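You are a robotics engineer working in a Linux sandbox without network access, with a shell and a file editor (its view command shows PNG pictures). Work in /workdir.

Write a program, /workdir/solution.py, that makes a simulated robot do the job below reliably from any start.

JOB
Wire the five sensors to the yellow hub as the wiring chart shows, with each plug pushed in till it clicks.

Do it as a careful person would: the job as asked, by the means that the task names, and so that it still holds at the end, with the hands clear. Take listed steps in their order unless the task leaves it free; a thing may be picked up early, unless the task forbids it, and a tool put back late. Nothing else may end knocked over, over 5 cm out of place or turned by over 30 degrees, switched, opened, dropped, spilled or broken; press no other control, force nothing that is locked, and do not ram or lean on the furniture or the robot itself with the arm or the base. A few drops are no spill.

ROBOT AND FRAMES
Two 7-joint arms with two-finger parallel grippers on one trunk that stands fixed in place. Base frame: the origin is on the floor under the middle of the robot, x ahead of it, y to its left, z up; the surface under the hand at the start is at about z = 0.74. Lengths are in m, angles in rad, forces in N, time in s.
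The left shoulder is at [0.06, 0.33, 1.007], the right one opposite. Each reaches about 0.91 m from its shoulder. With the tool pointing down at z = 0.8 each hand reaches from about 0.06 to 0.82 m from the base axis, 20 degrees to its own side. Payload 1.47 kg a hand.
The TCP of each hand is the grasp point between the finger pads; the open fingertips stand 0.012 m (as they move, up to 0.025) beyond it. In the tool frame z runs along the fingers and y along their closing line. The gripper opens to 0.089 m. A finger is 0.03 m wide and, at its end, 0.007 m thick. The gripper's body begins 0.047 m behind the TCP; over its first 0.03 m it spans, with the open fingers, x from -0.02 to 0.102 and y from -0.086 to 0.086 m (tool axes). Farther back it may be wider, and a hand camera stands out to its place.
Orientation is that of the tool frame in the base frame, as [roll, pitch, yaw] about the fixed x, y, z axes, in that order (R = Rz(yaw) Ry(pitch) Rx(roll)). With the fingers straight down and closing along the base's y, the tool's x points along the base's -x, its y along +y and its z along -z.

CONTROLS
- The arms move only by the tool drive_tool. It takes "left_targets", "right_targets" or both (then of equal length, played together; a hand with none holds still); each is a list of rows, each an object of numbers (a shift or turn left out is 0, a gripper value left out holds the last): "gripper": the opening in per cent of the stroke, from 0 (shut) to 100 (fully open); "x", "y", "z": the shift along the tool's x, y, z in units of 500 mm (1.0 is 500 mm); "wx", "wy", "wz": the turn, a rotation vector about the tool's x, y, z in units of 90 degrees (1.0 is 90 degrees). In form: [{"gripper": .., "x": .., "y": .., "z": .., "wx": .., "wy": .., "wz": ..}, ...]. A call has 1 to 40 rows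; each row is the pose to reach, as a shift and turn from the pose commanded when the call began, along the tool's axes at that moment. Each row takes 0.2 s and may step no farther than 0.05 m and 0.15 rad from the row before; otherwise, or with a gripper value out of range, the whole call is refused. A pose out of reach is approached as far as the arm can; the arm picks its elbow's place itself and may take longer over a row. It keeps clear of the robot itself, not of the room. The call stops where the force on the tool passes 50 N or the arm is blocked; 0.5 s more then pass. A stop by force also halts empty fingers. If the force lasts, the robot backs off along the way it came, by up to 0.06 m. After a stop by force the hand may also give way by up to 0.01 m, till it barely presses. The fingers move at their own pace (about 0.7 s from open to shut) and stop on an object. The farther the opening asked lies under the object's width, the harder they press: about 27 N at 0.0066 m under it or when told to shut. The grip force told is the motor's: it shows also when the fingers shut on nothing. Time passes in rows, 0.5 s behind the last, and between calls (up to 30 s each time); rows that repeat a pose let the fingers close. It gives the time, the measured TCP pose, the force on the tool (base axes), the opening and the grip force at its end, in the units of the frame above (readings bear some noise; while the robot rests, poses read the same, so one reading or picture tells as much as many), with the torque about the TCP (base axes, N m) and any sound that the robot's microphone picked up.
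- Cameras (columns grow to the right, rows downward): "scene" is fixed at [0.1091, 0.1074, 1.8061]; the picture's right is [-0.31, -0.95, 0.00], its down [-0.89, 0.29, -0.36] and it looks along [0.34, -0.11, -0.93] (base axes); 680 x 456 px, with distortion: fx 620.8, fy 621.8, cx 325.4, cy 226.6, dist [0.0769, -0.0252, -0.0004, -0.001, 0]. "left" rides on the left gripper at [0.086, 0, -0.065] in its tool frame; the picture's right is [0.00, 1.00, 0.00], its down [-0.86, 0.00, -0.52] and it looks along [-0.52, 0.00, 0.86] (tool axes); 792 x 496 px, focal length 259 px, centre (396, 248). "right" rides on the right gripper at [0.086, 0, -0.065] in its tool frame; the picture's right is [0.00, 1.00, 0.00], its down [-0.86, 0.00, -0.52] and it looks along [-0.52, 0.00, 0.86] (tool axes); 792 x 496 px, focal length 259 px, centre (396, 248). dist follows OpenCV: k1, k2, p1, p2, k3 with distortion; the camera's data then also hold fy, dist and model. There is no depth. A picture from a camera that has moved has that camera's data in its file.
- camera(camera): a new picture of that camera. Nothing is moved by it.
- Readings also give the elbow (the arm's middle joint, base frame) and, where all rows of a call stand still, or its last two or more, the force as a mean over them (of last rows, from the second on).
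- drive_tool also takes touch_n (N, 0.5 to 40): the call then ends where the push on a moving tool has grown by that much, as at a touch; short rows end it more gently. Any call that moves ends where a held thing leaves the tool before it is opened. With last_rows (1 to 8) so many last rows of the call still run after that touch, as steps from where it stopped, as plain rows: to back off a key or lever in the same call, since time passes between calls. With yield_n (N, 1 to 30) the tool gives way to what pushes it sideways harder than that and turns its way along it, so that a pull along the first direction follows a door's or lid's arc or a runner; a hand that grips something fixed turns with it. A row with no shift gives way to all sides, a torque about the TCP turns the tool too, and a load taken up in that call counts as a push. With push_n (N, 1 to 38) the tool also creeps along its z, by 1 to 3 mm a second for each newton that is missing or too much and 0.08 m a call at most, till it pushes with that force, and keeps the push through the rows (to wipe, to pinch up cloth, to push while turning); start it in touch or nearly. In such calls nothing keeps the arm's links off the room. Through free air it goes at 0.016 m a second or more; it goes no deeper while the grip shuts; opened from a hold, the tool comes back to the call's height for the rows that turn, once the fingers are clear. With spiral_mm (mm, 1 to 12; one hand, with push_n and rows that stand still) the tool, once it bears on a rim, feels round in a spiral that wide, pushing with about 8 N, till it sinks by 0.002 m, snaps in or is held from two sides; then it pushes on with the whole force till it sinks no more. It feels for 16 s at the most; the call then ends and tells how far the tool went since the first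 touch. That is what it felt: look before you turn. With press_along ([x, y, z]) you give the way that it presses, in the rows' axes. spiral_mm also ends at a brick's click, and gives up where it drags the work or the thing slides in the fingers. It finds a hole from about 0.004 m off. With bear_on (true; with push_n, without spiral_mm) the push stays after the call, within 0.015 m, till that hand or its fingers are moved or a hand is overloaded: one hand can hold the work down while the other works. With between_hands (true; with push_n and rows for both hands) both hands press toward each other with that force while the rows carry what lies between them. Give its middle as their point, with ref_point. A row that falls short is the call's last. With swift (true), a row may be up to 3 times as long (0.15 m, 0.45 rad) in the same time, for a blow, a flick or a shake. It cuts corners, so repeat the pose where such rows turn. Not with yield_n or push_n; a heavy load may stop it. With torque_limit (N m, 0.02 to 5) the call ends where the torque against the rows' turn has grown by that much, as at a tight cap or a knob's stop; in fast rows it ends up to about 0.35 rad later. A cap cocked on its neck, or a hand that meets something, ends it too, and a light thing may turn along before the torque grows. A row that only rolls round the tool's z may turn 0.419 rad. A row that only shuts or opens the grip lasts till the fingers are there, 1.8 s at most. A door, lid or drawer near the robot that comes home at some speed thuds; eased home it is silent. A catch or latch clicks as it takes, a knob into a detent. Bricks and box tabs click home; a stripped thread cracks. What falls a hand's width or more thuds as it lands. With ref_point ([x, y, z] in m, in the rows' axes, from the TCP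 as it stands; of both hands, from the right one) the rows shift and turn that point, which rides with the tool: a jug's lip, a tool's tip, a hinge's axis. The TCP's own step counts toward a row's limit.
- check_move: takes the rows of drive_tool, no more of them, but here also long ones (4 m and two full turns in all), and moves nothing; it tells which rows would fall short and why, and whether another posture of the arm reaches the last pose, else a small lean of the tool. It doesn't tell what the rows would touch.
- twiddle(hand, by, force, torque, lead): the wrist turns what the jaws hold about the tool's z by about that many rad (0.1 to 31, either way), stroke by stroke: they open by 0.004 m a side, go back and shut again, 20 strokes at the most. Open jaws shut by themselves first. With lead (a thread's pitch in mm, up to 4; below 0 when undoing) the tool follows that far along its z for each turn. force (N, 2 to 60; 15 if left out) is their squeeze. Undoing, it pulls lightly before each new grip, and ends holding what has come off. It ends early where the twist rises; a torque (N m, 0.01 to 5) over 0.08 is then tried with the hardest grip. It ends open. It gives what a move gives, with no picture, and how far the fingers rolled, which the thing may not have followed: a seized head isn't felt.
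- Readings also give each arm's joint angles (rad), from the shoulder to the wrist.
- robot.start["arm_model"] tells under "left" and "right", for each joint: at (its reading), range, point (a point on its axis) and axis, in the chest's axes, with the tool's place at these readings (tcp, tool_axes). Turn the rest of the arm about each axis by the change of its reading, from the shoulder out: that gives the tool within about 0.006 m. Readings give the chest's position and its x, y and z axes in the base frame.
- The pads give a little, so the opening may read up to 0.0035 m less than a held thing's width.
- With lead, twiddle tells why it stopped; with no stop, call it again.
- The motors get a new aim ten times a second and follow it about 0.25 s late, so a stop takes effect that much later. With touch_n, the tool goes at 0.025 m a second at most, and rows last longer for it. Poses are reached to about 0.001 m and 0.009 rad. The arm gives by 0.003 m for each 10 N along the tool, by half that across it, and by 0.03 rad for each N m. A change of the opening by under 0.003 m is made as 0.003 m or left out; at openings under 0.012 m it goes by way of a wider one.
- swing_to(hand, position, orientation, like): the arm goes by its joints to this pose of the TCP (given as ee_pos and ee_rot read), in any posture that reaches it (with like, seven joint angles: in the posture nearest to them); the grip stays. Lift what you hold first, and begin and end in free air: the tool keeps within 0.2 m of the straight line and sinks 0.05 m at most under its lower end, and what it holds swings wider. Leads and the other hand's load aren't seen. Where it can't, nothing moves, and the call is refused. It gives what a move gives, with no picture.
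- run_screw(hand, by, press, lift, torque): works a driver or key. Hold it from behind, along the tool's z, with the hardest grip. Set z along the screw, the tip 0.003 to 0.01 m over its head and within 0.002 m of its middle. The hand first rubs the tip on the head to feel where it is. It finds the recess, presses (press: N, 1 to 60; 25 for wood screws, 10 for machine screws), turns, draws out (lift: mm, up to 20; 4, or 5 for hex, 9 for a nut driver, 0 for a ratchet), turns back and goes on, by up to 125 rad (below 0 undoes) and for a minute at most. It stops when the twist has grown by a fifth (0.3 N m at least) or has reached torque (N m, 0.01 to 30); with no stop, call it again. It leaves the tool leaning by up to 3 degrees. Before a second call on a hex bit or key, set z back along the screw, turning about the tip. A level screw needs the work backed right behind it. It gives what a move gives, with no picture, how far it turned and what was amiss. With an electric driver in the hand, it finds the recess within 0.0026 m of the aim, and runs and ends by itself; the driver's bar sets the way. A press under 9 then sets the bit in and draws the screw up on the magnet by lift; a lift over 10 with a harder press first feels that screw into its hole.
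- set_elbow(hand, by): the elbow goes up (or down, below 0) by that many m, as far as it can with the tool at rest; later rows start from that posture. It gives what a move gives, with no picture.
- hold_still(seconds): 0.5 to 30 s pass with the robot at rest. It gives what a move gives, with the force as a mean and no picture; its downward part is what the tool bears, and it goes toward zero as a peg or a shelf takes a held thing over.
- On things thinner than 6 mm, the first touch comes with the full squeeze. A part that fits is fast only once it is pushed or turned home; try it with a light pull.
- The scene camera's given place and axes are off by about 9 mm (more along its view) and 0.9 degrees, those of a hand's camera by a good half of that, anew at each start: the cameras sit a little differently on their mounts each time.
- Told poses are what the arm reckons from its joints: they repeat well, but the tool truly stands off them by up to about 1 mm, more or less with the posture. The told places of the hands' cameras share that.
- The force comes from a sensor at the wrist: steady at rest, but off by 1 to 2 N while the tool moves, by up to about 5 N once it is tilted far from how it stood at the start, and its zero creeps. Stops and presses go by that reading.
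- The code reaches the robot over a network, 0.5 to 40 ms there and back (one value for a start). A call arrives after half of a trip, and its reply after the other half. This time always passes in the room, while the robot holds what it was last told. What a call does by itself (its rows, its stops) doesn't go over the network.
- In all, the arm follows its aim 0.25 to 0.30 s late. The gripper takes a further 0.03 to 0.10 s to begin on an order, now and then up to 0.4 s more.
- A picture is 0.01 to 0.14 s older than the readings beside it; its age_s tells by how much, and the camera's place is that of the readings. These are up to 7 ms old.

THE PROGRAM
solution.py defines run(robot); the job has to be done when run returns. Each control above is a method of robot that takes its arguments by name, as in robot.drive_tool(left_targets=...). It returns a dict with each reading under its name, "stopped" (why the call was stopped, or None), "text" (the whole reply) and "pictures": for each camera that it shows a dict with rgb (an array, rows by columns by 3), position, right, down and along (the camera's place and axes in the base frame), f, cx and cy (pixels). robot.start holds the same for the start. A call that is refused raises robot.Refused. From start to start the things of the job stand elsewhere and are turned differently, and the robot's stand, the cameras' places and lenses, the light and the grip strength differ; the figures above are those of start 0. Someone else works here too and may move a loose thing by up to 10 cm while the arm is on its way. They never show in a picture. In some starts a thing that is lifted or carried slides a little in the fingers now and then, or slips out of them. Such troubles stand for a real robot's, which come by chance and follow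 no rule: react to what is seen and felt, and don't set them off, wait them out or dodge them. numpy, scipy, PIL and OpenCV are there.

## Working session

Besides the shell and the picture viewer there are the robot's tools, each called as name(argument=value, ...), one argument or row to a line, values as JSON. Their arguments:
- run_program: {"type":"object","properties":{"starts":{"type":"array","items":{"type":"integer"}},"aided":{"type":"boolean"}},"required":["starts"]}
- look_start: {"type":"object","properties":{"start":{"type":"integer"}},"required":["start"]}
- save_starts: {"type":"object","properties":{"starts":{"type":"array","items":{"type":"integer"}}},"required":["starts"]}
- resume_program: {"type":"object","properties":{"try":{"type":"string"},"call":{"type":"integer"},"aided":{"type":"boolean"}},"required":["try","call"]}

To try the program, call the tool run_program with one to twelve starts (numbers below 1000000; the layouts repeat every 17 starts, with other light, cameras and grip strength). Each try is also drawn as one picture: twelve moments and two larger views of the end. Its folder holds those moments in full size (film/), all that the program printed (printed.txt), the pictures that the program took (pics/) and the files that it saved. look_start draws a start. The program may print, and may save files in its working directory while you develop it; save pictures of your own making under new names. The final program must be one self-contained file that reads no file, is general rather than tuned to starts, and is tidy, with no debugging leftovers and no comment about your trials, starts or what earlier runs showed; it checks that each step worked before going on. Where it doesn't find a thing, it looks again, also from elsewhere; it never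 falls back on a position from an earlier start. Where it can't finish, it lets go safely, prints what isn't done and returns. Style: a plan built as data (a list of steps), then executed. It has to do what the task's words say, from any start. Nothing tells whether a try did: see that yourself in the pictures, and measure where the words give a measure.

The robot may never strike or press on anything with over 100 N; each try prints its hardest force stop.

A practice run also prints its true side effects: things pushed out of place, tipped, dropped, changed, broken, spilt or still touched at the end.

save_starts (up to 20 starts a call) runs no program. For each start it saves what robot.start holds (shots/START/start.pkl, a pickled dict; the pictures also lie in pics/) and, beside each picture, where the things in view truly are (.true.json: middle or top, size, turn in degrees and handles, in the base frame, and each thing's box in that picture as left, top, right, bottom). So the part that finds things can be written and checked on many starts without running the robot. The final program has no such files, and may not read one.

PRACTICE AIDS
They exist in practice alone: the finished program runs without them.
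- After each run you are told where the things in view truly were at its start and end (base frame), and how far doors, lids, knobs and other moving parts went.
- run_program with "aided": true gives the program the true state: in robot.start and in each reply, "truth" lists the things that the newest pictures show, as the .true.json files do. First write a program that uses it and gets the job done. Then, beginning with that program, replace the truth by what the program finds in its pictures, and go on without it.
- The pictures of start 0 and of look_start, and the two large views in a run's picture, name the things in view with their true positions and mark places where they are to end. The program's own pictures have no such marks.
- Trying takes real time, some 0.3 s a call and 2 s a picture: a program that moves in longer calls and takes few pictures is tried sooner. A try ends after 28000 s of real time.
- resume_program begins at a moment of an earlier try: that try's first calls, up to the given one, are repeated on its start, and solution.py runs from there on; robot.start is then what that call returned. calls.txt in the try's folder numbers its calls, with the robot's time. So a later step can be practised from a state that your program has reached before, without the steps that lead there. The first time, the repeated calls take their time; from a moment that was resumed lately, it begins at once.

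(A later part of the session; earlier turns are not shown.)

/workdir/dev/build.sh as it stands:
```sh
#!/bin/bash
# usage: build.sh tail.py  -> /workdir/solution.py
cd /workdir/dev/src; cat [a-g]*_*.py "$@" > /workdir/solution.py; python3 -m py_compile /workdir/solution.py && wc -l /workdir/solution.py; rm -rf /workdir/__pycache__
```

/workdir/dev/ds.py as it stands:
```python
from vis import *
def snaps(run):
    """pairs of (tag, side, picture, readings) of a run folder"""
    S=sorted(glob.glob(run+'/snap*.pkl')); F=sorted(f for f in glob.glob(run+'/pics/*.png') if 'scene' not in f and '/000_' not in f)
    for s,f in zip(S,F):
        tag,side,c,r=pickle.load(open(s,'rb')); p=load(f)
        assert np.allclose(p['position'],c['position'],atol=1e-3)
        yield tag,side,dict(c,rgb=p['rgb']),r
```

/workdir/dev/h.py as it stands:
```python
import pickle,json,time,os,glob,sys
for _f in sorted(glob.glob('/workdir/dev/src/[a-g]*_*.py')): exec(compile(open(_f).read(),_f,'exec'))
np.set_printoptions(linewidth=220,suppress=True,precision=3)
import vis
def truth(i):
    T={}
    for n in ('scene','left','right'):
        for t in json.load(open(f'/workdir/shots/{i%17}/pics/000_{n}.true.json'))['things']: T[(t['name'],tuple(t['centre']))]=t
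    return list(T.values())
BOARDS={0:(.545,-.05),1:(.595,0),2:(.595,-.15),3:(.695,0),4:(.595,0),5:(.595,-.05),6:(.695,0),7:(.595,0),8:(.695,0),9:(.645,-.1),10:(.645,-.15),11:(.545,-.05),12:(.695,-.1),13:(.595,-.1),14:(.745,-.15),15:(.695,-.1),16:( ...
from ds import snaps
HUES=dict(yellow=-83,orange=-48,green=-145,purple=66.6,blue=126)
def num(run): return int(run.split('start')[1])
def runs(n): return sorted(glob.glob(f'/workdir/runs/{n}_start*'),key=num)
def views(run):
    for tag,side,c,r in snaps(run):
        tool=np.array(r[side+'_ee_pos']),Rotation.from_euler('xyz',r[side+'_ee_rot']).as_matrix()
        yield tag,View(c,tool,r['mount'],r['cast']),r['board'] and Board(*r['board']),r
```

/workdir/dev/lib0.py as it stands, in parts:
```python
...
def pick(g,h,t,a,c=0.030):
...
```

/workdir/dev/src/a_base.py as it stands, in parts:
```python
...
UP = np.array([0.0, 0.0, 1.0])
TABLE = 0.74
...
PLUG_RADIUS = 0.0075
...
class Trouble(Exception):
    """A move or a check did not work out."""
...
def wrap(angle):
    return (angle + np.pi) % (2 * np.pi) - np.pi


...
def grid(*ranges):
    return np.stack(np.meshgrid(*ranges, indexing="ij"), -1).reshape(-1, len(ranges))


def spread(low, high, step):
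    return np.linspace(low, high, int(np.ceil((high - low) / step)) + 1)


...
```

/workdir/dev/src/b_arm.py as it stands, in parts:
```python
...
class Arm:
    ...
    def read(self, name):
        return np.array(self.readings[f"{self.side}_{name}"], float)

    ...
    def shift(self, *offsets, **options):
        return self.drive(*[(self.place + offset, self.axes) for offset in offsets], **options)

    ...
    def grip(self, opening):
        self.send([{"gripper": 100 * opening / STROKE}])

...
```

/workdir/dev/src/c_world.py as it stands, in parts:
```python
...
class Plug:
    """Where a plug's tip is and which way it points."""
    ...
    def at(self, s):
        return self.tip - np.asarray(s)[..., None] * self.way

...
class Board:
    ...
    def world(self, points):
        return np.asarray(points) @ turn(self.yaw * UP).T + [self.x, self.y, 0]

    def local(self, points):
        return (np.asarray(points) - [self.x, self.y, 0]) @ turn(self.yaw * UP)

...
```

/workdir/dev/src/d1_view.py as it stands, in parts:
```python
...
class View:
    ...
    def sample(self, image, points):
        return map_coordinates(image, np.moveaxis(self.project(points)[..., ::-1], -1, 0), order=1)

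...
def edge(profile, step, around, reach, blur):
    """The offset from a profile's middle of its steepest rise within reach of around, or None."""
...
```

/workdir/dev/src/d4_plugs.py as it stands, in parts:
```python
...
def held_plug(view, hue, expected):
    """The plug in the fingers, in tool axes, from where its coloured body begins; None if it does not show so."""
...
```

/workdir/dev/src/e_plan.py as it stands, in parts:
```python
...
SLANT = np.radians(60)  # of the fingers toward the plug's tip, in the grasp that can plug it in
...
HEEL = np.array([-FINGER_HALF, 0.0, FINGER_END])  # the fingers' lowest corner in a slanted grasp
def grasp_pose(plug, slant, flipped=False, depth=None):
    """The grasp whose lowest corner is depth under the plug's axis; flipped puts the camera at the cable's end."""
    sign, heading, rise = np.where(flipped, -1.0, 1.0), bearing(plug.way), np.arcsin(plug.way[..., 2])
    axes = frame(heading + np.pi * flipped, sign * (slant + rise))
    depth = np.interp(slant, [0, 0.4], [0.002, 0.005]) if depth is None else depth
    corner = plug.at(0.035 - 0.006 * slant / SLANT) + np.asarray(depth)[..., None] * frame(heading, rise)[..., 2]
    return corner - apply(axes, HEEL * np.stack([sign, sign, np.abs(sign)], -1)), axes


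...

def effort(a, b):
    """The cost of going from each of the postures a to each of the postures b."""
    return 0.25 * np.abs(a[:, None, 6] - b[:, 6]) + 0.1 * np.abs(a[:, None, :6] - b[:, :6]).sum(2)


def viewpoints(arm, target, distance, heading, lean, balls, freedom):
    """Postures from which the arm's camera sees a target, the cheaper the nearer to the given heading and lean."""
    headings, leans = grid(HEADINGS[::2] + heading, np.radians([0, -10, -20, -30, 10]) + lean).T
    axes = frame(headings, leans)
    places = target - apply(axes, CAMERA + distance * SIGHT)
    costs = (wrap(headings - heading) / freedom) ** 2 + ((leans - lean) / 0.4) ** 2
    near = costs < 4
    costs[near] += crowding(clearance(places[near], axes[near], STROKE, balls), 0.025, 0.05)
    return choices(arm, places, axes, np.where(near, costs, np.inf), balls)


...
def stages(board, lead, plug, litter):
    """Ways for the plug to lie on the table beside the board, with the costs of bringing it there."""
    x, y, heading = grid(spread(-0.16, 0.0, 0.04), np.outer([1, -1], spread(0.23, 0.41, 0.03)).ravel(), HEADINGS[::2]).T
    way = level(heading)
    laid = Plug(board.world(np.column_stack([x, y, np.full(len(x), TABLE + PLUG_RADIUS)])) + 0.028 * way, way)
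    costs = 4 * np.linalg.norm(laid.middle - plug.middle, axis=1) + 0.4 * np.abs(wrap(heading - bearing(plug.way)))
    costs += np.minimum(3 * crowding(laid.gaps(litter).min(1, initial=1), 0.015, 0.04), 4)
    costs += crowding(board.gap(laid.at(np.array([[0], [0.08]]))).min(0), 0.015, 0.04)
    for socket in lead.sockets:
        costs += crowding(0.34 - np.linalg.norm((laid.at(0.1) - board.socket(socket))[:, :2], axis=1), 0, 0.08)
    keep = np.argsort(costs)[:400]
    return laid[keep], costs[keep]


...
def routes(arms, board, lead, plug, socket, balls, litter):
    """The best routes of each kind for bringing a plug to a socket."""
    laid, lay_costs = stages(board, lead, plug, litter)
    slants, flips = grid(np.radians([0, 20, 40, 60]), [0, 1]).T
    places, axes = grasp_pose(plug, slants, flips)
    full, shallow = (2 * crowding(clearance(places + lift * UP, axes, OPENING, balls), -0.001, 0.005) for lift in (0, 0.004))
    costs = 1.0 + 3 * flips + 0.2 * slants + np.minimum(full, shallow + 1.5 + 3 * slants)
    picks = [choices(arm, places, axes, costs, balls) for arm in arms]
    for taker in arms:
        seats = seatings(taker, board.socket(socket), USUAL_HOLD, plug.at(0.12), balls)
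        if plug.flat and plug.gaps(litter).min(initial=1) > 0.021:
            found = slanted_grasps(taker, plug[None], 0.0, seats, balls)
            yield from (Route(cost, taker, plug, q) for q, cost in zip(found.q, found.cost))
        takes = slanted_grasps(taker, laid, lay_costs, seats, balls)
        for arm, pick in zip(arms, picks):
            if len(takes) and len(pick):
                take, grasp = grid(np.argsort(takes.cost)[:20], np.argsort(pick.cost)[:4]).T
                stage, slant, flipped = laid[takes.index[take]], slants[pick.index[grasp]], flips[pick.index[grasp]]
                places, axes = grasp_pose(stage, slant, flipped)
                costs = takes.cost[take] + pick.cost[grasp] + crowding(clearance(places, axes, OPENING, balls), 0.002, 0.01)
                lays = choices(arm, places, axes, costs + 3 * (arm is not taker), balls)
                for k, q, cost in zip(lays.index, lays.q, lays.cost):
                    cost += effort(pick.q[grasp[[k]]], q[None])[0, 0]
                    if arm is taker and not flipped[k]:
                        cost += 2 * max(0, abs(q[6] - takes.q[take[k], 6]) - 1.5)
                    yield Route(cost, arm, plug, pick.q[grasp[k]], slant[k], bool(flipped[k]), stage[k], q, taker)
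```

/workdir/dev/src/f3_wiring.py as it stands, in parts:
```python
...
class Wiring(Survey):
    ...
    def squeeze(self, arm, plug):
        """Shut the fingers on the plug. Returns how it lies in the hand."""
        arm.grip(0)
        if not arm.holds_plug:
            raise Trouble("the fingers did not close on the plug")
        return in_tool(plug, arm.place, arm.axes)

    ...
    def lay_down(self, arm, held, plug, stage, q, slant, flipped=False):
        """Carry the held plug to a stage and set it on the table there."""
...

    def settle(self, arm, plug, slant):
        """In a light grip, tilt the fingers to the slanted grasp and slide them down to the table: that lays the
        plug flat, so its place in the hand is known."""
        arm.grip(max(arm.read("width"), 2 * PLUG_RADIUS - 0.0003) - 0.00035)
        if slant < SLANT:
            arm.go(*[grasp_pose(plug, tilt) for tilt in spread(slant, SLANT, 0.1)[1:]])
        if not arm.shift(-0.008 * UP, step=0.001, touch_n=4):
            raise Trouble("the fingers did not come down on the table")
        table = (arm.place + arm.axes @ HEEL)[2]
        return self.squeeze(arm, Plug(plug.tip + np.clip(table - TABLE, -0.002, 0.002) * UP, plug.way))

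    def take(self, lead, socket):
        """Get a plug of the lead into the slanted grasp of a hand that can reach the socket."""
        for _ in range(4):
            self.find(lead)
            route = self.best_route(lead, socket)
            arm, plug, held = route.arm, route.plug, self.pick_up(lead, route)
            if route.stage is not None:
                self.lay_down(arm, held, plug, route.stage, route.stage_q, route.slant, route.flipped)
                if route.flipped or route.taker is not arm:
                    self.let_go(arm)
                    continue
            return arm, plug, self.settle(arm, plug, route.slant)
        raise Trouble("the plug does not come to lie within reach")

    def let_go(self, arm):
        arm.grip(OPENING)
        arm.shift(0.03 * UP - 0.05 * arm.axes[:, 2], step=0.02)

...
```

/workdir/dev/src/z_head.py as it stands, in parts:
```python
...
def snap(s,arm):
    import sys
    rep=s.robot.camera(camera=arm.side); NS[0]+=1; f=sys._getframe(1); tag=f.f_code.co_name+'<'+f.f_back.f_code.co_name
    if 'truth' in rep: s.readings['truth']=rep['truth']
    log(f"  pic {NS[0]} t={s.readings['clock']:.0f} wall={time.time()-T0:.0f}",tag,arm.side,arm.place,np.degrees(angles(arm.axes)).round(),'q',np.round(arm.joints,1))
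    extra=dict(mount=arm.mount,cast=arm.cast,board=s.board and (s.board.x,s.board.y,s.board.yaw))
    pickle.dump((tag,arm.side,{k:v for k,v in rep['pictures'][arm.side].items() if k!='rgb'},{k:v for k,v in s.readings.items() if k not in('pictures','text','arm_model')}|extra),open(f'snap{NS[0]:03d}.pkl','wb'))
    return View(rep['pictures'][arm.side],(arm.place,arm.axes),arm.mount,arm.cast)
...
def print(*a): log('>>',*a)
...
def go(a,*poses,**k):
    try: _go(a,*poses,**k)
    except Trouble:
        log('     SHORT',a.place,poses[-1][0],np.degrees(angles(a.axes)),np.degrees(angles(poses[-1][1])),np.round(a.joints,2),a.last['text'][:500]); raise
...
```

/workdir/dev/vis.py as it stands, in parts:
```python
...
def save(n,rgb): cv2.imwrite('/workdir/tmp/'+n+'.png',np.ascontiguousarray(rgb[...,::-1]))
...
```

```bash
cd /workdir/runs; for s in 1 5 13; do echo "=== $s"; grep -v "  pic" 016_start$s/log.txt | cut -c1-150 | sed -n '6,70p' | grep -v "^ *File\|~~~\|\^\^"; done | head -150
```

```text
=== 1
  found green [[0.481 0.277 0.747] h172 r0 m0.93]<gr [0.481, 0.278, 0.747] h172 t90> [[0.475 0.232 0.747] h172 r0 m0.92]<gr [0.475, 0.233, 0.747] h172
TRY green 0 0.6 [ 0.678  0.253 -0.53   2.424  0.26   0.513  2.931] [-0.075  0.778 -0.079  1.707  0.434  1.665 -2.902]
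  closed w=0.0151 gf=27.7 held [20.294  0.    22.959] plug z 0.7475 <gr [0.481, 0.278, 0.748] h172 t90> [-0.  -0.5  0.5]
     t=71.5 {} tip [23.1 -0.5 23.8] true [ 2. -1.  1.] tilt 91 lean 0.1 F [ 0.2 -0.1 -0.2] gf 1.1  
     t=74.3 {} tip [10.6  0.4 50.1] true [4. 1. 2.] tilt 94 lean 59.6 F [ 0.3  0.6 -0.9] gf 1.1  
     t=75.9 {'touch_n': 4} tip [10.3  0.5 47.8] true [ 5.  2. -0.] tilt 90 lean 59.7 F [-0.   0.6  0.1] gf 2.6  
     t=76.8 {} tip [10.2  0.4 47.8] true [ 5.  0. -0.] tilt 90 lean 59.7 F [-0.1  0.4 -0.3] gf 26.8  
  closed w=0.0148 gf=26.8 held [ 6.141  0.    46.616] plug z 0.7477 <gr [0.412, 0.271, 0.747] h217 t90> [ 5.3 -0.2 -0.7]
  UPRIGHT <gr [0.396, 0.262, 0.825] h224 t2> off [-0.  -0.5 -6.1] slide -4.881789425166792
     !! swing_to thud, thud None
Traceback (most recent call last):
<run_path>.Trouble: no loose plug of the lead is in sight

=== 5
  found green [[0.425 0.189 0.747] h188 r0 m0.87]<gr [0.424, 0.189, 0.747] h188 t90> [[0.419 0.234 0.747] h187 r0 m0.85]<gr [0.418, 0.234, 0.747] h187
TRY green 0 0.6 [ 0.508  0.085 -0.236  2.619  0.047  0.44  -2.796] [ 0.015  0.766 -0.094  1.734  0.505  1.639 -2.869]
  closed w=0.0152 gf=27.6 held [20.205  0.    23.242] plug z 0.7475 <gr [0.418, 0.233, 0.748] h187 t90> [-0.1  0.4  0.5]
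     t=52.8 {} tip [23.9  0.  23.6] true [-1.  0.  1.] tilt 90 lean 0.1 F [ 0.1  0.3 -0.2] gf 2.2  
     t=55.6 {} tip [ 9.8  0.  50.1] true [1. 0. 1.] tilt 90 lean 60.0 F [-0.1 -0.4 -0.5] gf 1.3  
     t=57.1 {'touch_n': 4} tip [ 9.1 -0.2 48.5] true [ 0. -0. -0.] tilt 90 lean 60.0 F [-0.2 -0.8  0.5] gf 1.6  
     t=58.0 {} tip [ 9.1 -0.2 48.5] true [ 0. -0. -0.] tilt 90 lean 60.0 F [-0.  -0.6  0. ] gf 27.3  
  closed w=0.0148 gf=27.3 held [ 6.597 -0.    47.694] plug z 0.7485 <gr [0.416, 0.232, 0.747] h214 t90> [ 0.1 -0.1 -1.5]
  UPRIGHT <gr [0.396, 0.217, 0.83] h225 t1> off [ 0.8  0.7 -0.7] slide 0.17838272429362653
  found green [[0.425 0.19  0.747] h213 r0 m0.84]<gr [0.424, 0.191, 0.748] h213 t90> [[0.414 0.227 0.747] h223 r0 m0.84]<gr [0.414, 0.228, 0.748] h222
TRY green 0.35 -0.6 [ 0.426  0.218 -0.275  2.401  0.464  0.812 -2.612] [ 0.701  0.946 -0.4    1.478  0.043  1.789  2.804]
  closed w=0.0148 gf=27.7 held [17.297 -0.    32.047] plug z 0.7475 <gr [0.414, 0.228, 0.747] h224 t90> [-0.2  0.  -0.5]
     t=99.1 {} tip [23.4  0.2 26.5] true [-1.  1.  2.] tilt 82 lean 20.0 F [0.7 0.2 1.1] gf 17.6  
     t=100.8 {} tip [22.  -0.6 32.6] true [ 6. -3. -0.] tilt 90 lean 35.0 F [1.  0.5 1.3] gf 28.2  
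     SHORT [0.425 0.227 0.773] [0.433 0.221 0.768] [145.821  35.008] [145.623  60.   ] [-1.9  -0.8   2.15  1.98  0.44  1.34  2.51] clock: 100.8
left_ee_pos: [0.4254, 0.2272, 0.7729]
left_ee_rot: [-3.138, -0.611, 2.543]
left_force: [-1.1, 0.2, 1.3]
left_wrist_torque: [-0.02, -0.12, 0.0]
left_width: 0.0152
left_gripper_force: 28.2
left_joint angles: [-1.897, -0.799, 2.147, 1.981, 0.442, 1.344, 2.508]
left_elbow: [0.1748, 0.126, 1.191]
right_ee_pos: [0.4482, -0.4136, 1.042]
right_ee_rot: [3.141, 0.175, 2.793]
right_force: [0.4, -0.4, -0.8]
right_wrist_torque: [0.05, 0.04, 0.02]
right_width: 0.0888
right_gripper_force: 0.1
righ
TROUBLE the left hand fell short (stopped in row 3 (left hand): the held thing left the tool; the commanded pose is now the measured one)
  found green [[0.399 0.143 0.747] h252 r0 m0.86]<gr [0.4, 0.144, 0.747] h252 t90> [[0.428 0.245 0.747] h59 r0 m0.70]<gr [0.427, 0.246, 0.748] h61 t90
TRY green 0 0.9 [ 0.513  0.113 -0.284  2.583  0.073  0.45   1.203] [-0.018  0.674 -0.169  1.921  0.694  1.534 -2.844]
  closed w=0.0164 gf=28.2 held [20.594 -0.    23.741] plug z 0.7475 <gr [0.427, 0.246, 0.749] h62 t90> [-0.2  0.3  1.5]
     t=132.4 {} tip [23.2  0.7 22.3] true [-0.  1.  1.] tilt 90 lean 0.0 F [0.2 0.  0.5] gf 1.8  
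     t=135.2 {} tip [11.   0.1 50.2] true [-7.  0. 12.] tilt 112 lean 60.1 F [-0.2 -0.8 -0.3] gf 2.0  
     t=136.7 {'touch_n': 4} tip [10.6 -0.3 48.4] true [-7.  0. 10.] tilt 110 lean 60.1 F [ 0.1 -0.8  1. ] gf 1.6  
     t=137.6 {} tip [11.9 -0.4 48.3] true [-7. -1. 10.] tilt 110 lean 60.1 F [-0.  -0.4 -0.3] gf 23.9  
  closed w=0.0148 gf=23.9 held [ 5.522 -0.    45.748] plug z 0.7483 <gr [0.421, 0.243, 0.757] h243 t110> [-6.8 -0.2  8.7]
  UPRIGHT <gr [0.397, 0.211, 0.838] h202 t21> off [10.1  0.6  6.4] slide 5.849892347306013
  found purple [[ 0.433 -0.291  0.747] h192 r0 m0.92]<pu [0.433, -0.29, 0.747] h193 t90> [[ 0.444 -0.323  0.747] h192 r0 m0.89]<pu [0.444, -0.322, 0.7
TRY purple 0 0.6 [ 0.479  0.126 -0.445  2.576  0.124  0.454  2.863] [-0.172  0.8   -0.061  1.664  0.357  1.698 -2.934]
  closed w=0.0148 gf=27.8 held [20.174 -0.    22.819] plug z 0.7475 <pu [0.444, -0.322, 0.748] h192 t90> [-0.8 -1.7  0.5]
     t=189.4 {} tip [22.6 -0.2 23.7] true [-4. -1. -0.] tilt 90 lean 0.0 F [-0.3  0.2 -0.2] gf 0.5  
     t=192.3 {} tip [10.1  0.1 50.5] true [-2. -1. -0.] tilt 90 lean 60.1 F [-1.5 -0.3 -0.2] gf 0.8  
     t=194.0 {'touch_n': 4} tip [10.1  0.1 47.8] true [-2. -1. -0.] tilt 90 lean 60.1 F [-1.4 -0.2  0.6] gf 0.9  
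     t=195.5 {} tip [10.1  0.1 47.9] true [-2. -1. -0.] tilt 90 lean 60.1 F [-1.3 -0.2  0. ] gf 23.8  
  closed w=0.0148 gf=23.8 held [ 5.747  0.    46.538] plug z 0.7476 <pu [0.419, -0.32, 0.747] h145 t90> [-2.4 -1.4 -0.6]
  UPRIGHT <pu [0.397, -0.306, 0.834] h133 t1> off [ 0.4 -0.8  3.3] slide 2.982652776452594
  found purple [[ 0.43  -0.319  0.747] h105 r0 m0.82]<pu [0.43, -0.319, 0.748] h104 t86> 182
TRY purple 0.35 -0.6 [ 0.248  0.182 -0.359  2.469  0.602  0.732 -2.448] [ 0.555  0.849 -0.372  1.657 -0.108  1.655  2.744]
  closed w=0.0148 gf=27.6 held [17.541 -0.    31.981] plug z 0.7475 <pu [0.43, -0.319, 0.749] h106 t85> [0.2 0.1 1.5]
     t=235.5 {} tip [23.2  0.1 23.8] true [-6. -1. -0.] tilt 90 lean 20.3 F [0.3 0.6 1.8] gf 2.3  
     t=237.4 {} tip [16.6 -0.6 42.4] true [-6. -2.  1.] tilt 90 lean 60.0 F [-0.3  0.1 -0.2] gf 1.6  
     t=239.1 {'touch_n': 4} tip [16.4  0.  41.1] true [-6. -1. -0.] tilt 90 lean 60.0 F [ 0.2 -0.   0.3] gf 1.4  
     t=240.0 {} tip [16.3 -0.  41.1] true [-6. -1. -0.] tilt 90 lean 60.0 F [-0.1 -0.1 -0.2] gf 24.6  
  closed w=0.0148 gf=24.6 held [ 6.105 -0.    46.844] plug z 0.7478 <pu [0.421, -0.321, 0.747] h215 t90> [-6.4 -1.  -0.8]
  UPRIGHT <pu [0.396, -0.337, 0.837] h180 t1> off [-0.3 -1.5  6.1] slide 5.987593311743692
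  found purple [[ 0.427 -0.33   0.747] h259 r0 m0.86]<pu [0.426, -0.328, 0.748] h257 t87> [[ 0.303 -0.275  0.728] h170 r-12 m0.76]<pu [0.305, -0.275, 
TRY purple 0 0.9 [ 0.196 -0.167 -0.237  3.075 -1.264  0.071 -1.748] [-0.093  0.691 -0.165  1.887  0.636  1.564 -2.867]
  closed w=0.0152 gf=27.7 held [19.803 -0.    23.594] plug z 0.7231 <pu [0.305, -0.274, 0.73] h166 t66> [ 0.1 -0.1  2. ]
     t=279.6 {} tip [23.3  0.3 24.2] true [ 0. -0. -0.] tilt 90 lean -0.1 F [-0.1  0.2 -0.2] gf 0.1  
     t=282.5 {} tip [ 9.9  0.2 48.9] true [ 1. -1. -0.] tilt 90 lean 60.1 F [-1.5 -0.6 -0.2] gf 0.0  
     t=284.0 {'touch_n': 4} tip [10.1  0.1 47.1] true [ 0. -0. -0.] tilt 90 lean 60.1 F [-1.5 -0.4  0.4] gf 0.0  
     t=285.0 {} tip [10.1  0.1 47.1] true [ 1. -1. -0.] tilt 90 lean 60.1 F [-1.6 -0.4  0. ] gf 27.7  
=== 13
  found green [[0.513 0.168 0.747] h197 r0 m0.91]<gr [0.513, 0.168, 0.748] h197 t89> [[0.525 0.125 0.747] h198 r0 m0.91]<gr [0.525, 0.125, 0.747] h198
TRY green 0 0.6 [ 0.569  0.366 -0.218  2.209  0.142  0.58  -2.607] [ 0.151  0.765 -0.111  1.741  0.613  1.608 -2.814]
  closed w=0.0148 gf=28.2 held [20.138 -0.    24.099] plug z 0.7475 <gr [0.513, 0.168, 0.748] h197 t89> [-0.   0.3  0.5]
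     t=60.5 {} tip [22.9  0.9 23.6] true [-9.  1. -0.] tilt 90 lean 0.1 F [0.6 0.8 1.1] gf 1.0  
     t=63.2 {} tip [11.6  0.3 48.6] true [-8.  0. -0.] tilt 90 lean 59.9 F [ 1.8  2.6 -0.6] gf 0.3  
     t=65.0 {'touch_n': 4} tip [11.3 -0.5 46. ] true [-9. -1. -0.] tilt 90 lean 59.9 F [1.4 2.6 0.3] gf 0.3  
     t=66.0 {} tip [11.3 -0.5 46.1] true [-9. -1. -0.] tilt 90 lean 59.9 F [ 1.4  2.7 -0.2] gf 27.1  
  closed w=0.0148 gf=27.1 held [ 5.861 -0.    46.508] plug z 0.7465 <gr [0.423, 0.172, 0.747] h214 t90> [-8.6 -0.2  0.5]
  UPRIGHT <gr [0.397, 0.154, 0.841] h225 t1> off [ 0.2 -0.6  9.9] slide 9.219459062968964
  found green [[0.424 0.165 0.747] h218 r0 m0.93]<gr [0.424, 0.166, 0.748] h218 t90> [[0.49  0.108 0.747] h248 r0 m0.86]<gr [0.489, 0.109, 0.748] h248
TRY green 0.35 -0.6 [ 0.509  0.285 -0.215  2.302  0.474  0.83  -2.557] [ 0.778  1.045 -0.428  1.293  0.15   1.905  2.848]
  closed w=0.0148 gf=27.9 held [17.866 -0.    32.042] plug z 0.7475 <gr [0.423, 0.166, 0.748] h218 t89> [0.6 0.1 0.5]
     t=107.3 {} tip [23.8 -0.1 32.7] true [ 4. -7.  1.] tilt 85 lean 20.0 F [-1.3  0.7  1.2] gf 0.9  
     t=109.8 {} tip [16.7  0.1 43.4] true [10. -3.  1.] tilt 86 lean 60.1 F [-2.4  1.6  0.3] gf 27.5  
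     t=110.7 {'touch_n': 4} tip [17.  -0.1 43.7] true [10. -3.  2.] tilt 85 lean 60.1 F [-2.2  1.4 -0.2] gf 3.8  
     t=111.7 {} tip [17.   0.  43.7] true [11. -3.  2.] tilt 85 lean 60.1 F [-2.2  1.6 -0.1] gf 26.6  
  closed w=0.0152 gf=26.6 held [ 5.307  0.    46.748] plug z 0.7495 <gr [0.409, 0.179, 0.749] h135 t85> [10.8 -2.9 -0.5]
  UPRIGHT <gr [0.399, 0.185, 0.82] h133 t11> off [ -0.7  -1.8 -10.4] slide -10.19864785729642
  found green [[0.413 0.182 0.748] h127 r-9 m0.88]<gr [0.413, 0.182, 0.75] h127 t80> [[0.519 0.121 0.747] h336 r0 m0.87]<gr [0.518, 0.121, 0.748] h335
TRY green 0 0.9 [ 0.609  0.073 -0.205  2.686  0.344  0.27   2.287] [ 0.114  0.657 -0.171  1.957  0.8    1.484 -2.798]
  closed w=0.0152 gf=27.9 held [19.447  0.    22.815] plug z 0.7441 <gr [0.413, 0.18, 0.749] h129 t81> [0.  0.4 1.4]
     t=153.0 {} tip [23.2 -0.2 33. ] true [25. 12. -0.] tilt 90 lean 0.1 F [ 0.4 -0.   0.5] gf 0.0  
     t=155.7 {} tip [ 8.5 -0.1 49.9] true [-9.  0.  1.] tilt 90 lean 60.0 F [1.4 1.3 1.7] gf 0.4  
     t=156.8 {'touch_n': 4} tip [ 8.5  0.1 49.9] true [-9.  0.  1.] tilt 90 lean 60.0 F [2.  0.7 1.5] gf 1.3  
     t=157.8 {} tip [ 9.5  0.  50.2] true [-8. -0.  1.] tilt 90 lean 60.0 F [1.9 0.9 1.9] gf 25.8  
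  closed w=0.0152 gf=25.8 held [ 5.046  0.    47.324] plug z 0.7495 <gr [0.422, 0.181, 0.748] h234 t90> [-7.8  0.  -1.5]
  UPRIGHT <gr [0.403, 0.159, 0.839] h230 t3> off [-2.8 -1.1  8.7] slide 8.884313418483362
  found purple [[ 0.46  -0.32   0.747] h205 r0 m0.88]<pu [0.461, -0.319, 0.747] h204 t90> [[ 0.478 -0.361  0.747] h203 r0 m0.88]<pu [0.479, -0.361, 0.
TRY purple 0 0.6 [ 0.305  0.219 -0.367  2.445  0.164  0.497  2.535] [-0.251  0.825 -0.044  1.613  0.296  1.729 -2.959]
  closed w=0.0148 gf=27.9 held [20.131  0.    23.441] plug z 0.7475 <pu [0.479, -0.361, 0.747] h204 t90> [-0.7  0.2 -0.5]
     t=204.9 {} tip [23.   0.1 23.6] true [-3. -0.  1.] tilt 88 lean 0.0 F [-0.2 -0.2  0.4] gf 1.5  
     t=207.8 {} tip [10.4  0.6 49.5] true [-2.  0.  1.] tilt 90 lean 60.0 F [-0.5 -0.2 -0.3] gf 1.7  
     t=209.6 {'touch_n': 4} tip [10.1  0.4 47.3] true [-2.  0. -0.] tilt 90 lean 60.0 F [-0.3 -0.3  0.8] gf 1.5  
     t=210.6 {} tip [10.1  0.4 47.3] true [-2.  0. -0.] tilt 90 lean 60.0 F [-0.2 -0.4  0.2] gf 23.8  
  closed w=0.0148 gf=23.8 held [ 6.186  0.    46.982] plug z 0.7475 <pu [0.418, -0.358, 0.747] h145 t90> [-2.3 -0.1 -0.5]
  UPRIGHT <pu [0.397, -0.343, 0.833] h134 t1> off [-0.5 -0.3  2.5] slide 2.7167172791203473
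     !! drive_tool thud, thud None
Traceback (most recent call last):
<run_path>.Trouble: no loose plug of the lead is in sight
```

View /workdir/runs/016_start13/film.png

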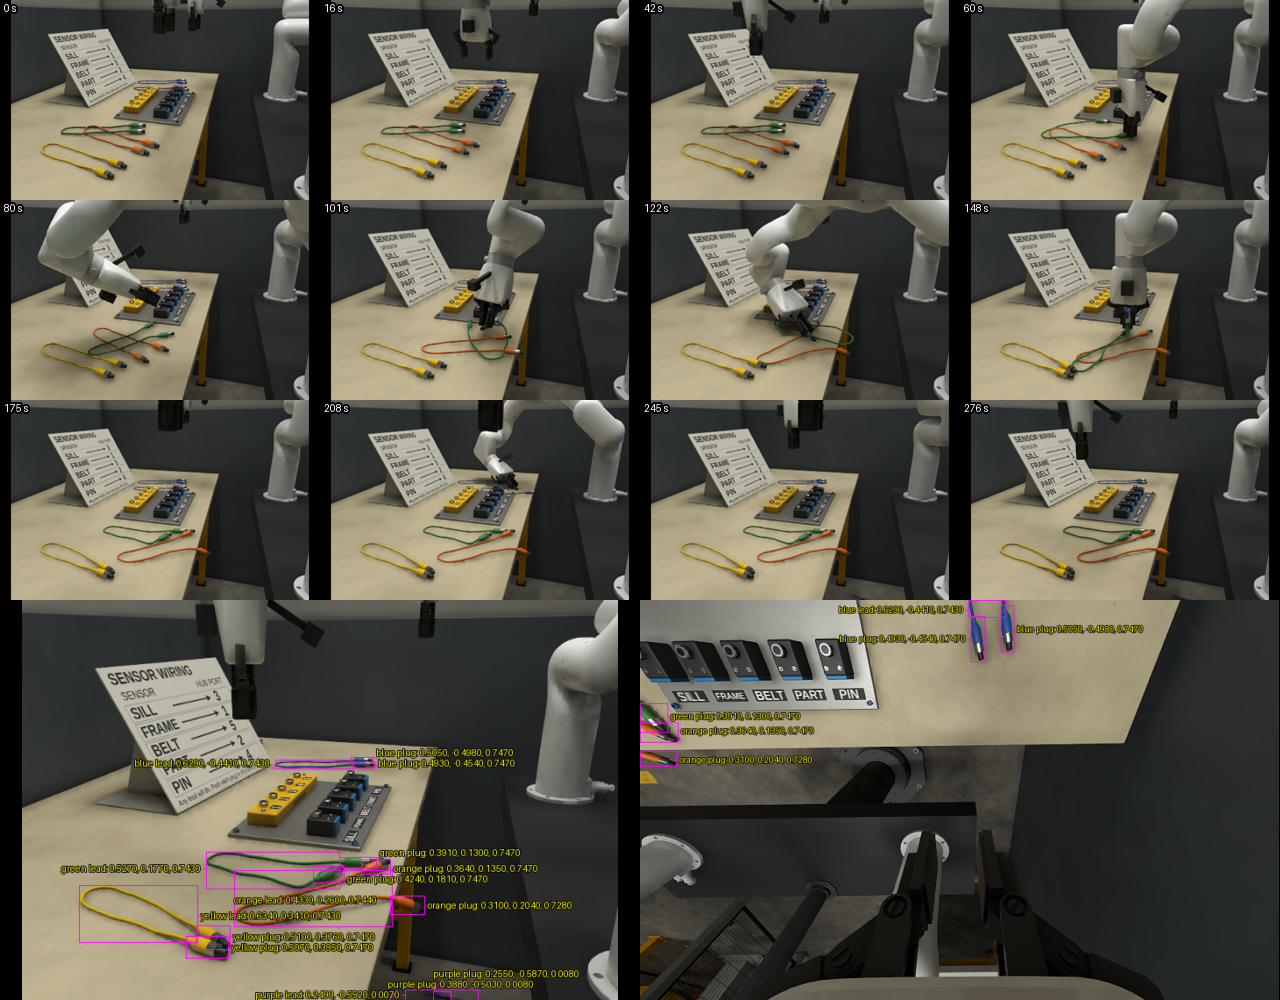

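```bash
cd /workdir/dev; cat > t_edge.py <<'E'
from h import *
ims=[]
for r in runs('013')[:10]:
    V=list(views(r)); b=V[-1][2]; out=[]
    P=b.world(grid(np.arange(0.35,-0.35,-0.003),np.arange(0.75,-0.75,-0.003),[TABLE])).reshape(-1,500,3)
    im=np.zeros(P.shape)
    for k,(_,v,_,_) in enumerate(V[-2:]):
        s=np.stack([v.sample(v.rgb[...,c],P) for c in range(3)],-1); m=(b.local(P)[...,1]>0)==k; im[m]=s[m]
    im=im.astype(np.uint8); 
    for x in (-0.2,-0.25,-0.3): im[int((0.35-x)/0.003),::6]=(255,0,0)
    ims.append(im)
vis.save('edge',vis.grid(ims,3))
E
python3 t_edge.py
```

```text
(no output)
```

View /workdir/tmp/edge.png

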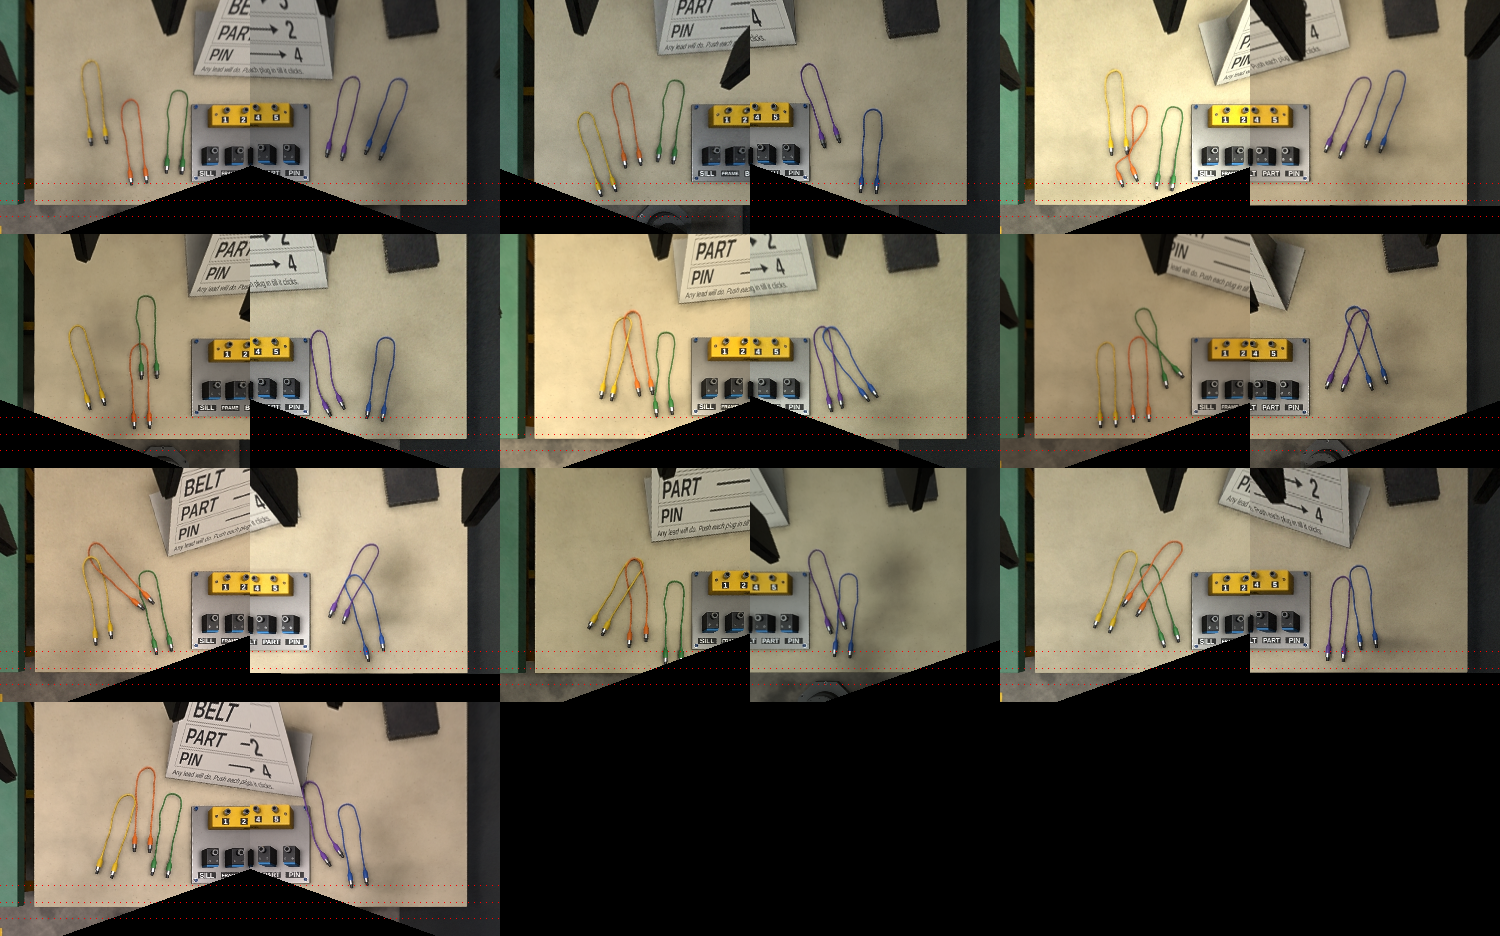

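```bash
cd /workdir/dev; python3 - <<'E'
from h import *
print(sorted({t['name'] for i in range(17) for t in truth(i)}))
for t in truth(0):
    if 'plug' not in t['name'] and 'lead' not in t['name']: print({k:t[k] for k in t if k!='box'})
r=runs('013')[0]; V=list(views(r))
vis.save('dark',vis.grid([V[0][1].rgb.astype(np.uint8),V[-2][1].rgb.astype(np.uint8)],2))
E
```

```text
['blue lead', 'blue plug', 'green lead', 'green plug', 'orange lead', 'orange plug', 'purple lead', 'purple plug', 'wiring chart', 'yellow lead', 'yellow plug']
{'name': 'wiring chart', 'centre': [0.757, -0.09, 0.873], 'size': [0.42, 0.193, 0.265], 'yaw': -92.0, 'tilt': 0, 'foot_top_z': [0.74, 1.005]}
```

View /workdir/tmp/dark.png

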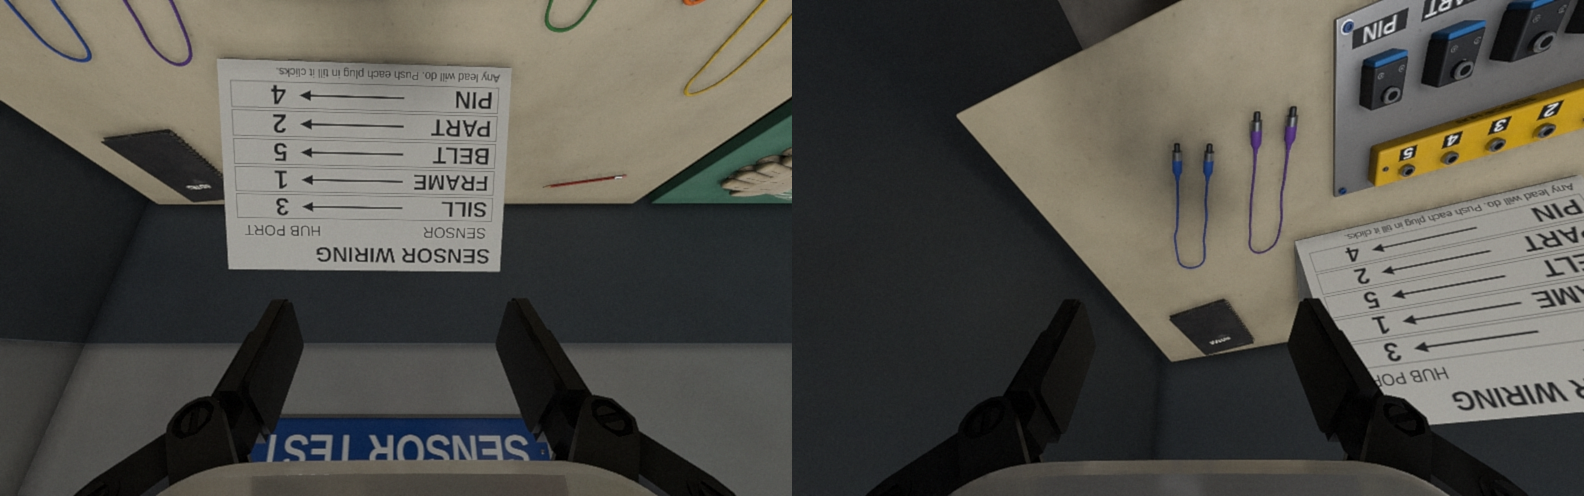

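```bash
cd /workdir/dev/src; cat > ../ed.py <<'E'
import os
os.chdir('/workdir/dev/src')
def sub(f,a,b):
    s=open(f).read(); assert s.count(a)==1,(f,s.count(a),a); open(f,'w').write(s.replace(a,b))
def between(f,a,b,new):
    s=open(f).read(); i=s.index(a); j=s.index(b,i+1) if b else len(s); open(f,'w').write(s[:i]+new+s[j:])
E
cd ..; python3 - <<'E'
from ed import *
between('e_plan.py','def effort(','def viewpoints','''def effort(a, b, free_roll=3.3):
    """The cost of going from each of the postures a to each of the postures b; long rolls would wind up a cable."""
    roll = np.abs(a[:, None, 6] - b[:, 6])
    return 0.25 * roll + 2 * np.maximum(roll - free_roll, 0) + 0.1 * np.abs(a[:, None, :6] - b[:, :6]).sum(2)


''')
sub('e_plan.py','''    """Ways for the plug to lie on the table beside the board, with the costs of bringing it there."""
    x, y, heading = grid(spread(-0.16, 0.0, 0.04),''','''    """Ways for the plug to lie on the table beside the board, with the costs of bringing it there. A lead that
    is in no socket swings round as a whole, so it is turned less and kept farther from the table's edge."""
    nearest, turning = (-0.16, 0.4) if lead.sockets else (-0.12, 0.8)
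    x, y, heading = grid(spread(nearest, 0.0, 0.04),''')
sub('e_plan.py','+ 0.4 * np.abs(wrap(heading','+ turning * np.abs(wrap(heading')
sub('e_plan.py','cost += effort(pick.q[grasp[[k]]], q[None])[0, 0]','cost += effort(pick.q[grasp[[k]]], q[None], 2.0)[0, 0]')
sub('e_plan.py','0.035 - 0.006 * slant / SLANT','0.035 - 0.005 * slant / SLANT')
between('f3_wiring.py','    def settle(','    def take(','''    def loosen(self, arm):
        """Ease the grip till the plug can turn and slide between the pads."""
        for _ in range(3):
            if 0.15 < arm.read("gripper_force") < 6:
                return
            if arm.read("gripper_force") < 15:
                arm.grip(0)
            arm.grip(max(arm.read("width"), 2 * PLUG_RADIUS - 0.0003) - 0.00035)

    def settle(self, arm, plug):
        """Slide the loosened fingers down to the table: that lays the plug flat, so its place in the hand is known."""
        self.loosen(arm)
        if not arm.shift(-0.008 * UP, step=0.001, touch_n=4):
            raise Trouble("the fingers did not come down on the table")
        table = (arm.place + arm.axes @ HEEL)[2]
        return self.squeeze(arm, Plug(plug.tip + np.clip(table - TABLE, -0.002, 0.002) * UP, plug.way))

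    def regrasp(self, arm, lead, plug, slant):
        """Tilt the loosened fingers to the slanted grasp while the plug lies between them on the table."""
        tilts = spread(slant, SLANT, 0.1)[1:]
        for part in np.array_split(tilts, 2):
            self.loosen(arm)
            arm.go(*[grasp_pose(plug, tilt) for tilt in part])
        for _ in range(3):
            held = self.settle(arm, plug)
            seen = held_plug(self.snap(arm), lead.hue, held)
            if seen is None:
                break
            slide = (seen.tip - held.tip) @ held.way
            plug.tip = plug.at(-slide)
            if abs(slide) < 0.005:
                return seen
            arm.grip(0.019)
            arm.go(grasp_pose(plug, SLANT), step=0.01)
            self.squeeze(arm, plug)
        raise Trouble("the plug slid away between the fingers")

''')
between('f3_wiring.py','            if route.stage is not None:\n                self.lay_down','        raise Trouble("the plug does not come','''            if route.stage is None:
                return arm, plug, self.settle(arm, plug)
            self.lay_down(arm, held, plug, route.stage, route.stage_q, route.slant, route.flipped)
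            if route.taker is arm and not route.flipped:
                return arm, plug, self.regrasp(arm, lead, plug, route.slant)
            self.let_go(arm)
''')
E
./build.sh z_head.py
```

```text
1542 /workdir/solution.py
```

run_program(
  starts=[0,3,9,13],
  aided=true,
)

```text
start 0: the program ran to its end; ended at 840 s after 595 calls; force stops 0; side effects: none; picture: runs/017_start0/film.png
truly, at the start (base frame, m): yellow lead middle [0.615, 0.423, 0.743]; yellow plug middle [0.479, 0.429, 0.747], turned -83.0 degrees; yellow plug middle [0.485, 0.383, 0.747], turned -83.0 degrees; orange lead middle [0.499, 0.304, 0.743]; orange plug middle [0.362, 0.31, 0.747], turned -83.0 degrees; orange plug middle [0.368, 0.265, 0.747], turned -83.0 degrees; green lead middle [0.53, 0.172, 0.743]; green plug middle [0.397, 0.203, 0.747], turned -94.0 degrees; green plug middle [0.394, 0.158, 0.747], turned -94.0 degrees; purple lead middle [0.57, -0.336, 0.743]; purple plug middle [0.444, -0.285, 0.747], turned -103.0 degrees; purple plug middle [0.434, -0.329, 0.747], turned -103.0 degrees; blue lead middle [0.569, -0.47, 0.743]; blue plug middle [0.451, -0.401, 0.747], turned -111.0 degrees; blue plug middle [0.435, -0.444, 0.747], turned -111.0 degrees; wiring chart middle [0.757, -0.09, 0.873], turned -92.0 degrees
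truly, at the end (base frame, m): yellow lead middle [0.52, -0.201, 0.837]; yellow plug middle [0.543, -0.1, 0.796], turned 44.0 degrees; yellow plug middle [0.434, -0.185, 0.8], turned -156.0 degrees; orange lead middle [0.468, 0.049, 0.815]; orange plug middle [0.435, 0.085, 0.8], turned 28.0 degrees; orange plug middle [0.544, -0.05, 0.796], turned 127.0 degrees; green lead middle [0.492, -0.098, 0.819]; green plug middle [0.544, 0.0, 0.796], turned -2.0 degrees; green plug middle [0.435, -0.117, 0.8], turned 109.0 degrees; purple lead middle [0.495, -0.118, 0.817]; purple plug middle [0.434, -0.05, 0.8], turned 3.0 degrees; purple plug middle [0.544, -0.149, 0.796], turned 125.0 degrees; blue lead middle [0.499, -0.032, 0.824]; blue plug middle [0.544, 0.05, 0.796], turned -171.0 degrees; blue plug middle [0.434, 0.017, 0.8], turned -146.0 degrees

start 3: the program ran to its end; ended at 479 s after 362 calls; force stops 0; side effects: none; picture: runs/017_start3/film.png
truly, at the start (base frame, m): yellow lead middle [0.676, 0.501, 0.743]; yellow plug middle [0.54, 0.486, 0.747], turned -74.0 degrees; yellow plug middle [0.553, 0.442, 0.747], turned -74.0 degrees; orange lead middle [0.62, 0.333, 0.743]; orange plug middle [0.485, 0.351, 0.747], turned -88.0 degrees; orange plug middle [0.487, 0.305, 0.747], turned -88.0 degrees; green lead middle [0.767, 0.312, 0.744]; green plug middle [0.632, 0.329, 0.748], turned -88.0 degrees; green plug middle [0.634, 0.284, 0.747], turned -87.0 degrees; purple lead middle [0.657, -0.215, 0.743]; purple plug middle [0.519, -0.232, 0.747], turned -64.0 degrees; purple plug middle [0.539, -0.272, 0.747], turned -64.0 degrees; blue lead middle [0.641, -0.396, 0.743]; blue plug middle [0.513, -0.352, 0.747],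 turned -99.0 degrees; blue plug middle [0.505, -0.397, 0.747], turned -99.0 degrees
truly, at the end (base frame, m): yellow lead middle [0.676, 0.501, 0.743]; yellow plug middle [0.54, 0.486, 0.747], turned -74.0 degrees; yellow plug middle [0.553, 0.442, 0.747], turned -74.0 degrees; orange lead middle [0.62, 0.333, 0.743]; orange plug middle [0.485, 0.351, 0.748], turned -88.0 degrees; orange plug middle [0.487, 0.305, 0.747], turned -88.0 degrees; green lead middle [0.613, 0.049, 0.882]; green plug middle [0.584, -0.067, 0.8], turned -85.0 degrees; green plug middle [0.694, 0.05, 0.796], turned -19.0 degrees; purple lead middle [0.659, -0.221, 0.743]; purple plug middle [0.52, -0.231, 0.748], turned -64.0 degrees; purple plug middle [0.556, -0.312, 0.748], turned -44.0 degrees; blue lead middle [0.641, -0.396, 0.743]; blue plug middle [0.513, -0.352, 0.747], turned -99.0 degrees; blue plug middle [0.505, -0.397, 0.747], turned -99.0 degrees; wiring chart middle [0.964, -0.018, 0.873], turned -87.0 degrees

start 9: the program ran to its end; ended at 710 s after 434 calls; force stops 0; side effects: none; picture: runs/017_start9/film.png
truly, at the start (base frame, m): yellow lead middle [0.571, 0.332, 0.743]; yellow plug middle [0.436, 0.349, 0.747], turned -87.0 degrees; yellow plug middle [0.438, 0.304, 0.747], turned -87.0 degrees; orange lead middle [0.587, 0.236, 0.743]; orange plug middle [0.452, 0.252, 0.747], turned -87.0 degrees; orange plug middle [0.454, 0.207, 0.747], turned -87.0 degrees; green lead middle [0.682, 0.195, 0.745]; green plug middle [0.551, 0.158, 0.747], turned 104.0 degrees; green plug middle [0.578, 0.12, 0.748], turned 131.0 degrees; purple lead middle [0.673, -0.409, 0.745]; purple plug middle [0.55, -0.339, 0.747], turned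 -112.0 degrees; purple plug middle [0.543, -0.384, 0.747], turned -111.0 degrees; blue lead middle [0.683, -0.437, 0.745]; blue plug middle [0.547, -0.459, 0.748], turned -71.0 degrees; blue plug middle [0.566, -0.503, 0.747], turned -72.0 degrees
truly, at the end (base frame, m): yellow lead middle [0.571, 0.332, 0.743]; yellow plug middle [0.436, 0.349, 0.747], turned -87.0 degrees; yellow plug middle [0.438, 0.304, 0.747], turned -87.0 degrees; orange lead middle [0.587, 0.236, 0.743]; orange plug middle [0.452, 0.252, 0.747], turned -87.0 degrees; orange plug middle [0.454, 0.207, 0.747], turned -87.0 degrees; green lead middle [0.648, 0.054, 0.785]; green plug middle [0.644, -0.049, 0.796], turned 129.0 degrees; green plug middle [0.484, 0.129, 0.747], turned 69.0 degrees; purple lead middle [0.673, -0.409, 0.745]; purple plug middle [0.55, -0.339, 0.747], turned -112.0 degrees; purple plug middle [0.543, -0.384, 0.747], turned -111.0 degrees; blue lead middle [0.683, -0.437, 0.745]; blue plug middle [0.547, -0.459, 0.748], turned -71.0 degrees; blue plug middle [0.566, -0.503, 0.747], turned -72.0 degrees

start 13: the program ran to its end; ended at 398 s after 271 calls; force stops 0; side effects: none; picture: runs/017_start13/film.png
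truly, at the start (base frame, m): yellow lead middle [0.631, 0.338, 0.743]; yellow plug middle [0.507, 0.394, 0.747], turned -105.0 degrees; yellow plug middle [0.495, 0.349, 0.747], turned -105.0 degrees; orange lead middle [0.584, 0.215, 0.744]; orange plug middle [0.464, 0.278, 0.747], turned -104.0 degrees; orange plug middle [0.449, 0.234, 0.747], turned -105.0 degrees; green lead middle [0.647, 0.189, 0.744]; green plug middle [0.513, 0.168, 0.748], turned -73.0 degrees; green plug middle [0.525, 0.125, 0.747], turned -72.0 degrees; purple lead middle [0.599, -0.308, 0.743]; purple plug middle [0.461, -0.319, 0.747], turned -66.0 degrees; purple plug middle [0.479, -0.361, 0.747], turned -66.0 degrees; blue lead middle [0.629, -0.441, 0.743]; blue plug middle [0.493, -0.454, 0.747], turned -75.0 degrees; blue plug middle [0.505, -0.498, 0.747], turned -75.0 degrees
truly, at the end (base frame, m): yellow lead middle [0.631, 0.338, 0.743]; yellow plug middle [0.507, 0.394, 0.747], turned -105.0 degrees; yellow plug middle [0.495, 0.349, 0.747], turned -105.0 degrees; orange lead middle [0.588, 0.228, 0.743]; orange plug middle [0.482, 0.325, 0.748], turned -122.0 degrees; orange plug middle [0.45, 0.241, 0.748], turned -106.0 degrees; green lead middle [0.618, 0.057, 0.791]; green plug middle [0.594, -0.05, 0.796], turned -20.0 degrees; green plug middle [0.473, 0.145, 0.748], turned 58.0 degrees; purple lead middle [0.599, -0.308, 0.743]; purple plug middle [0.461, -0.319, 0.747], turned -66.0 degrees; purple plug middle [0.479, -0.361, 0.747], turned -66.0 degrees; blue lead middle [0.629, -0.441, 0.743]; blue plug middle [0.493, -0.454, 0.747], turned -75.0 degrees; blue plug middle [0.505, -0.498, 0.747], turned -75.0 degrees
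```

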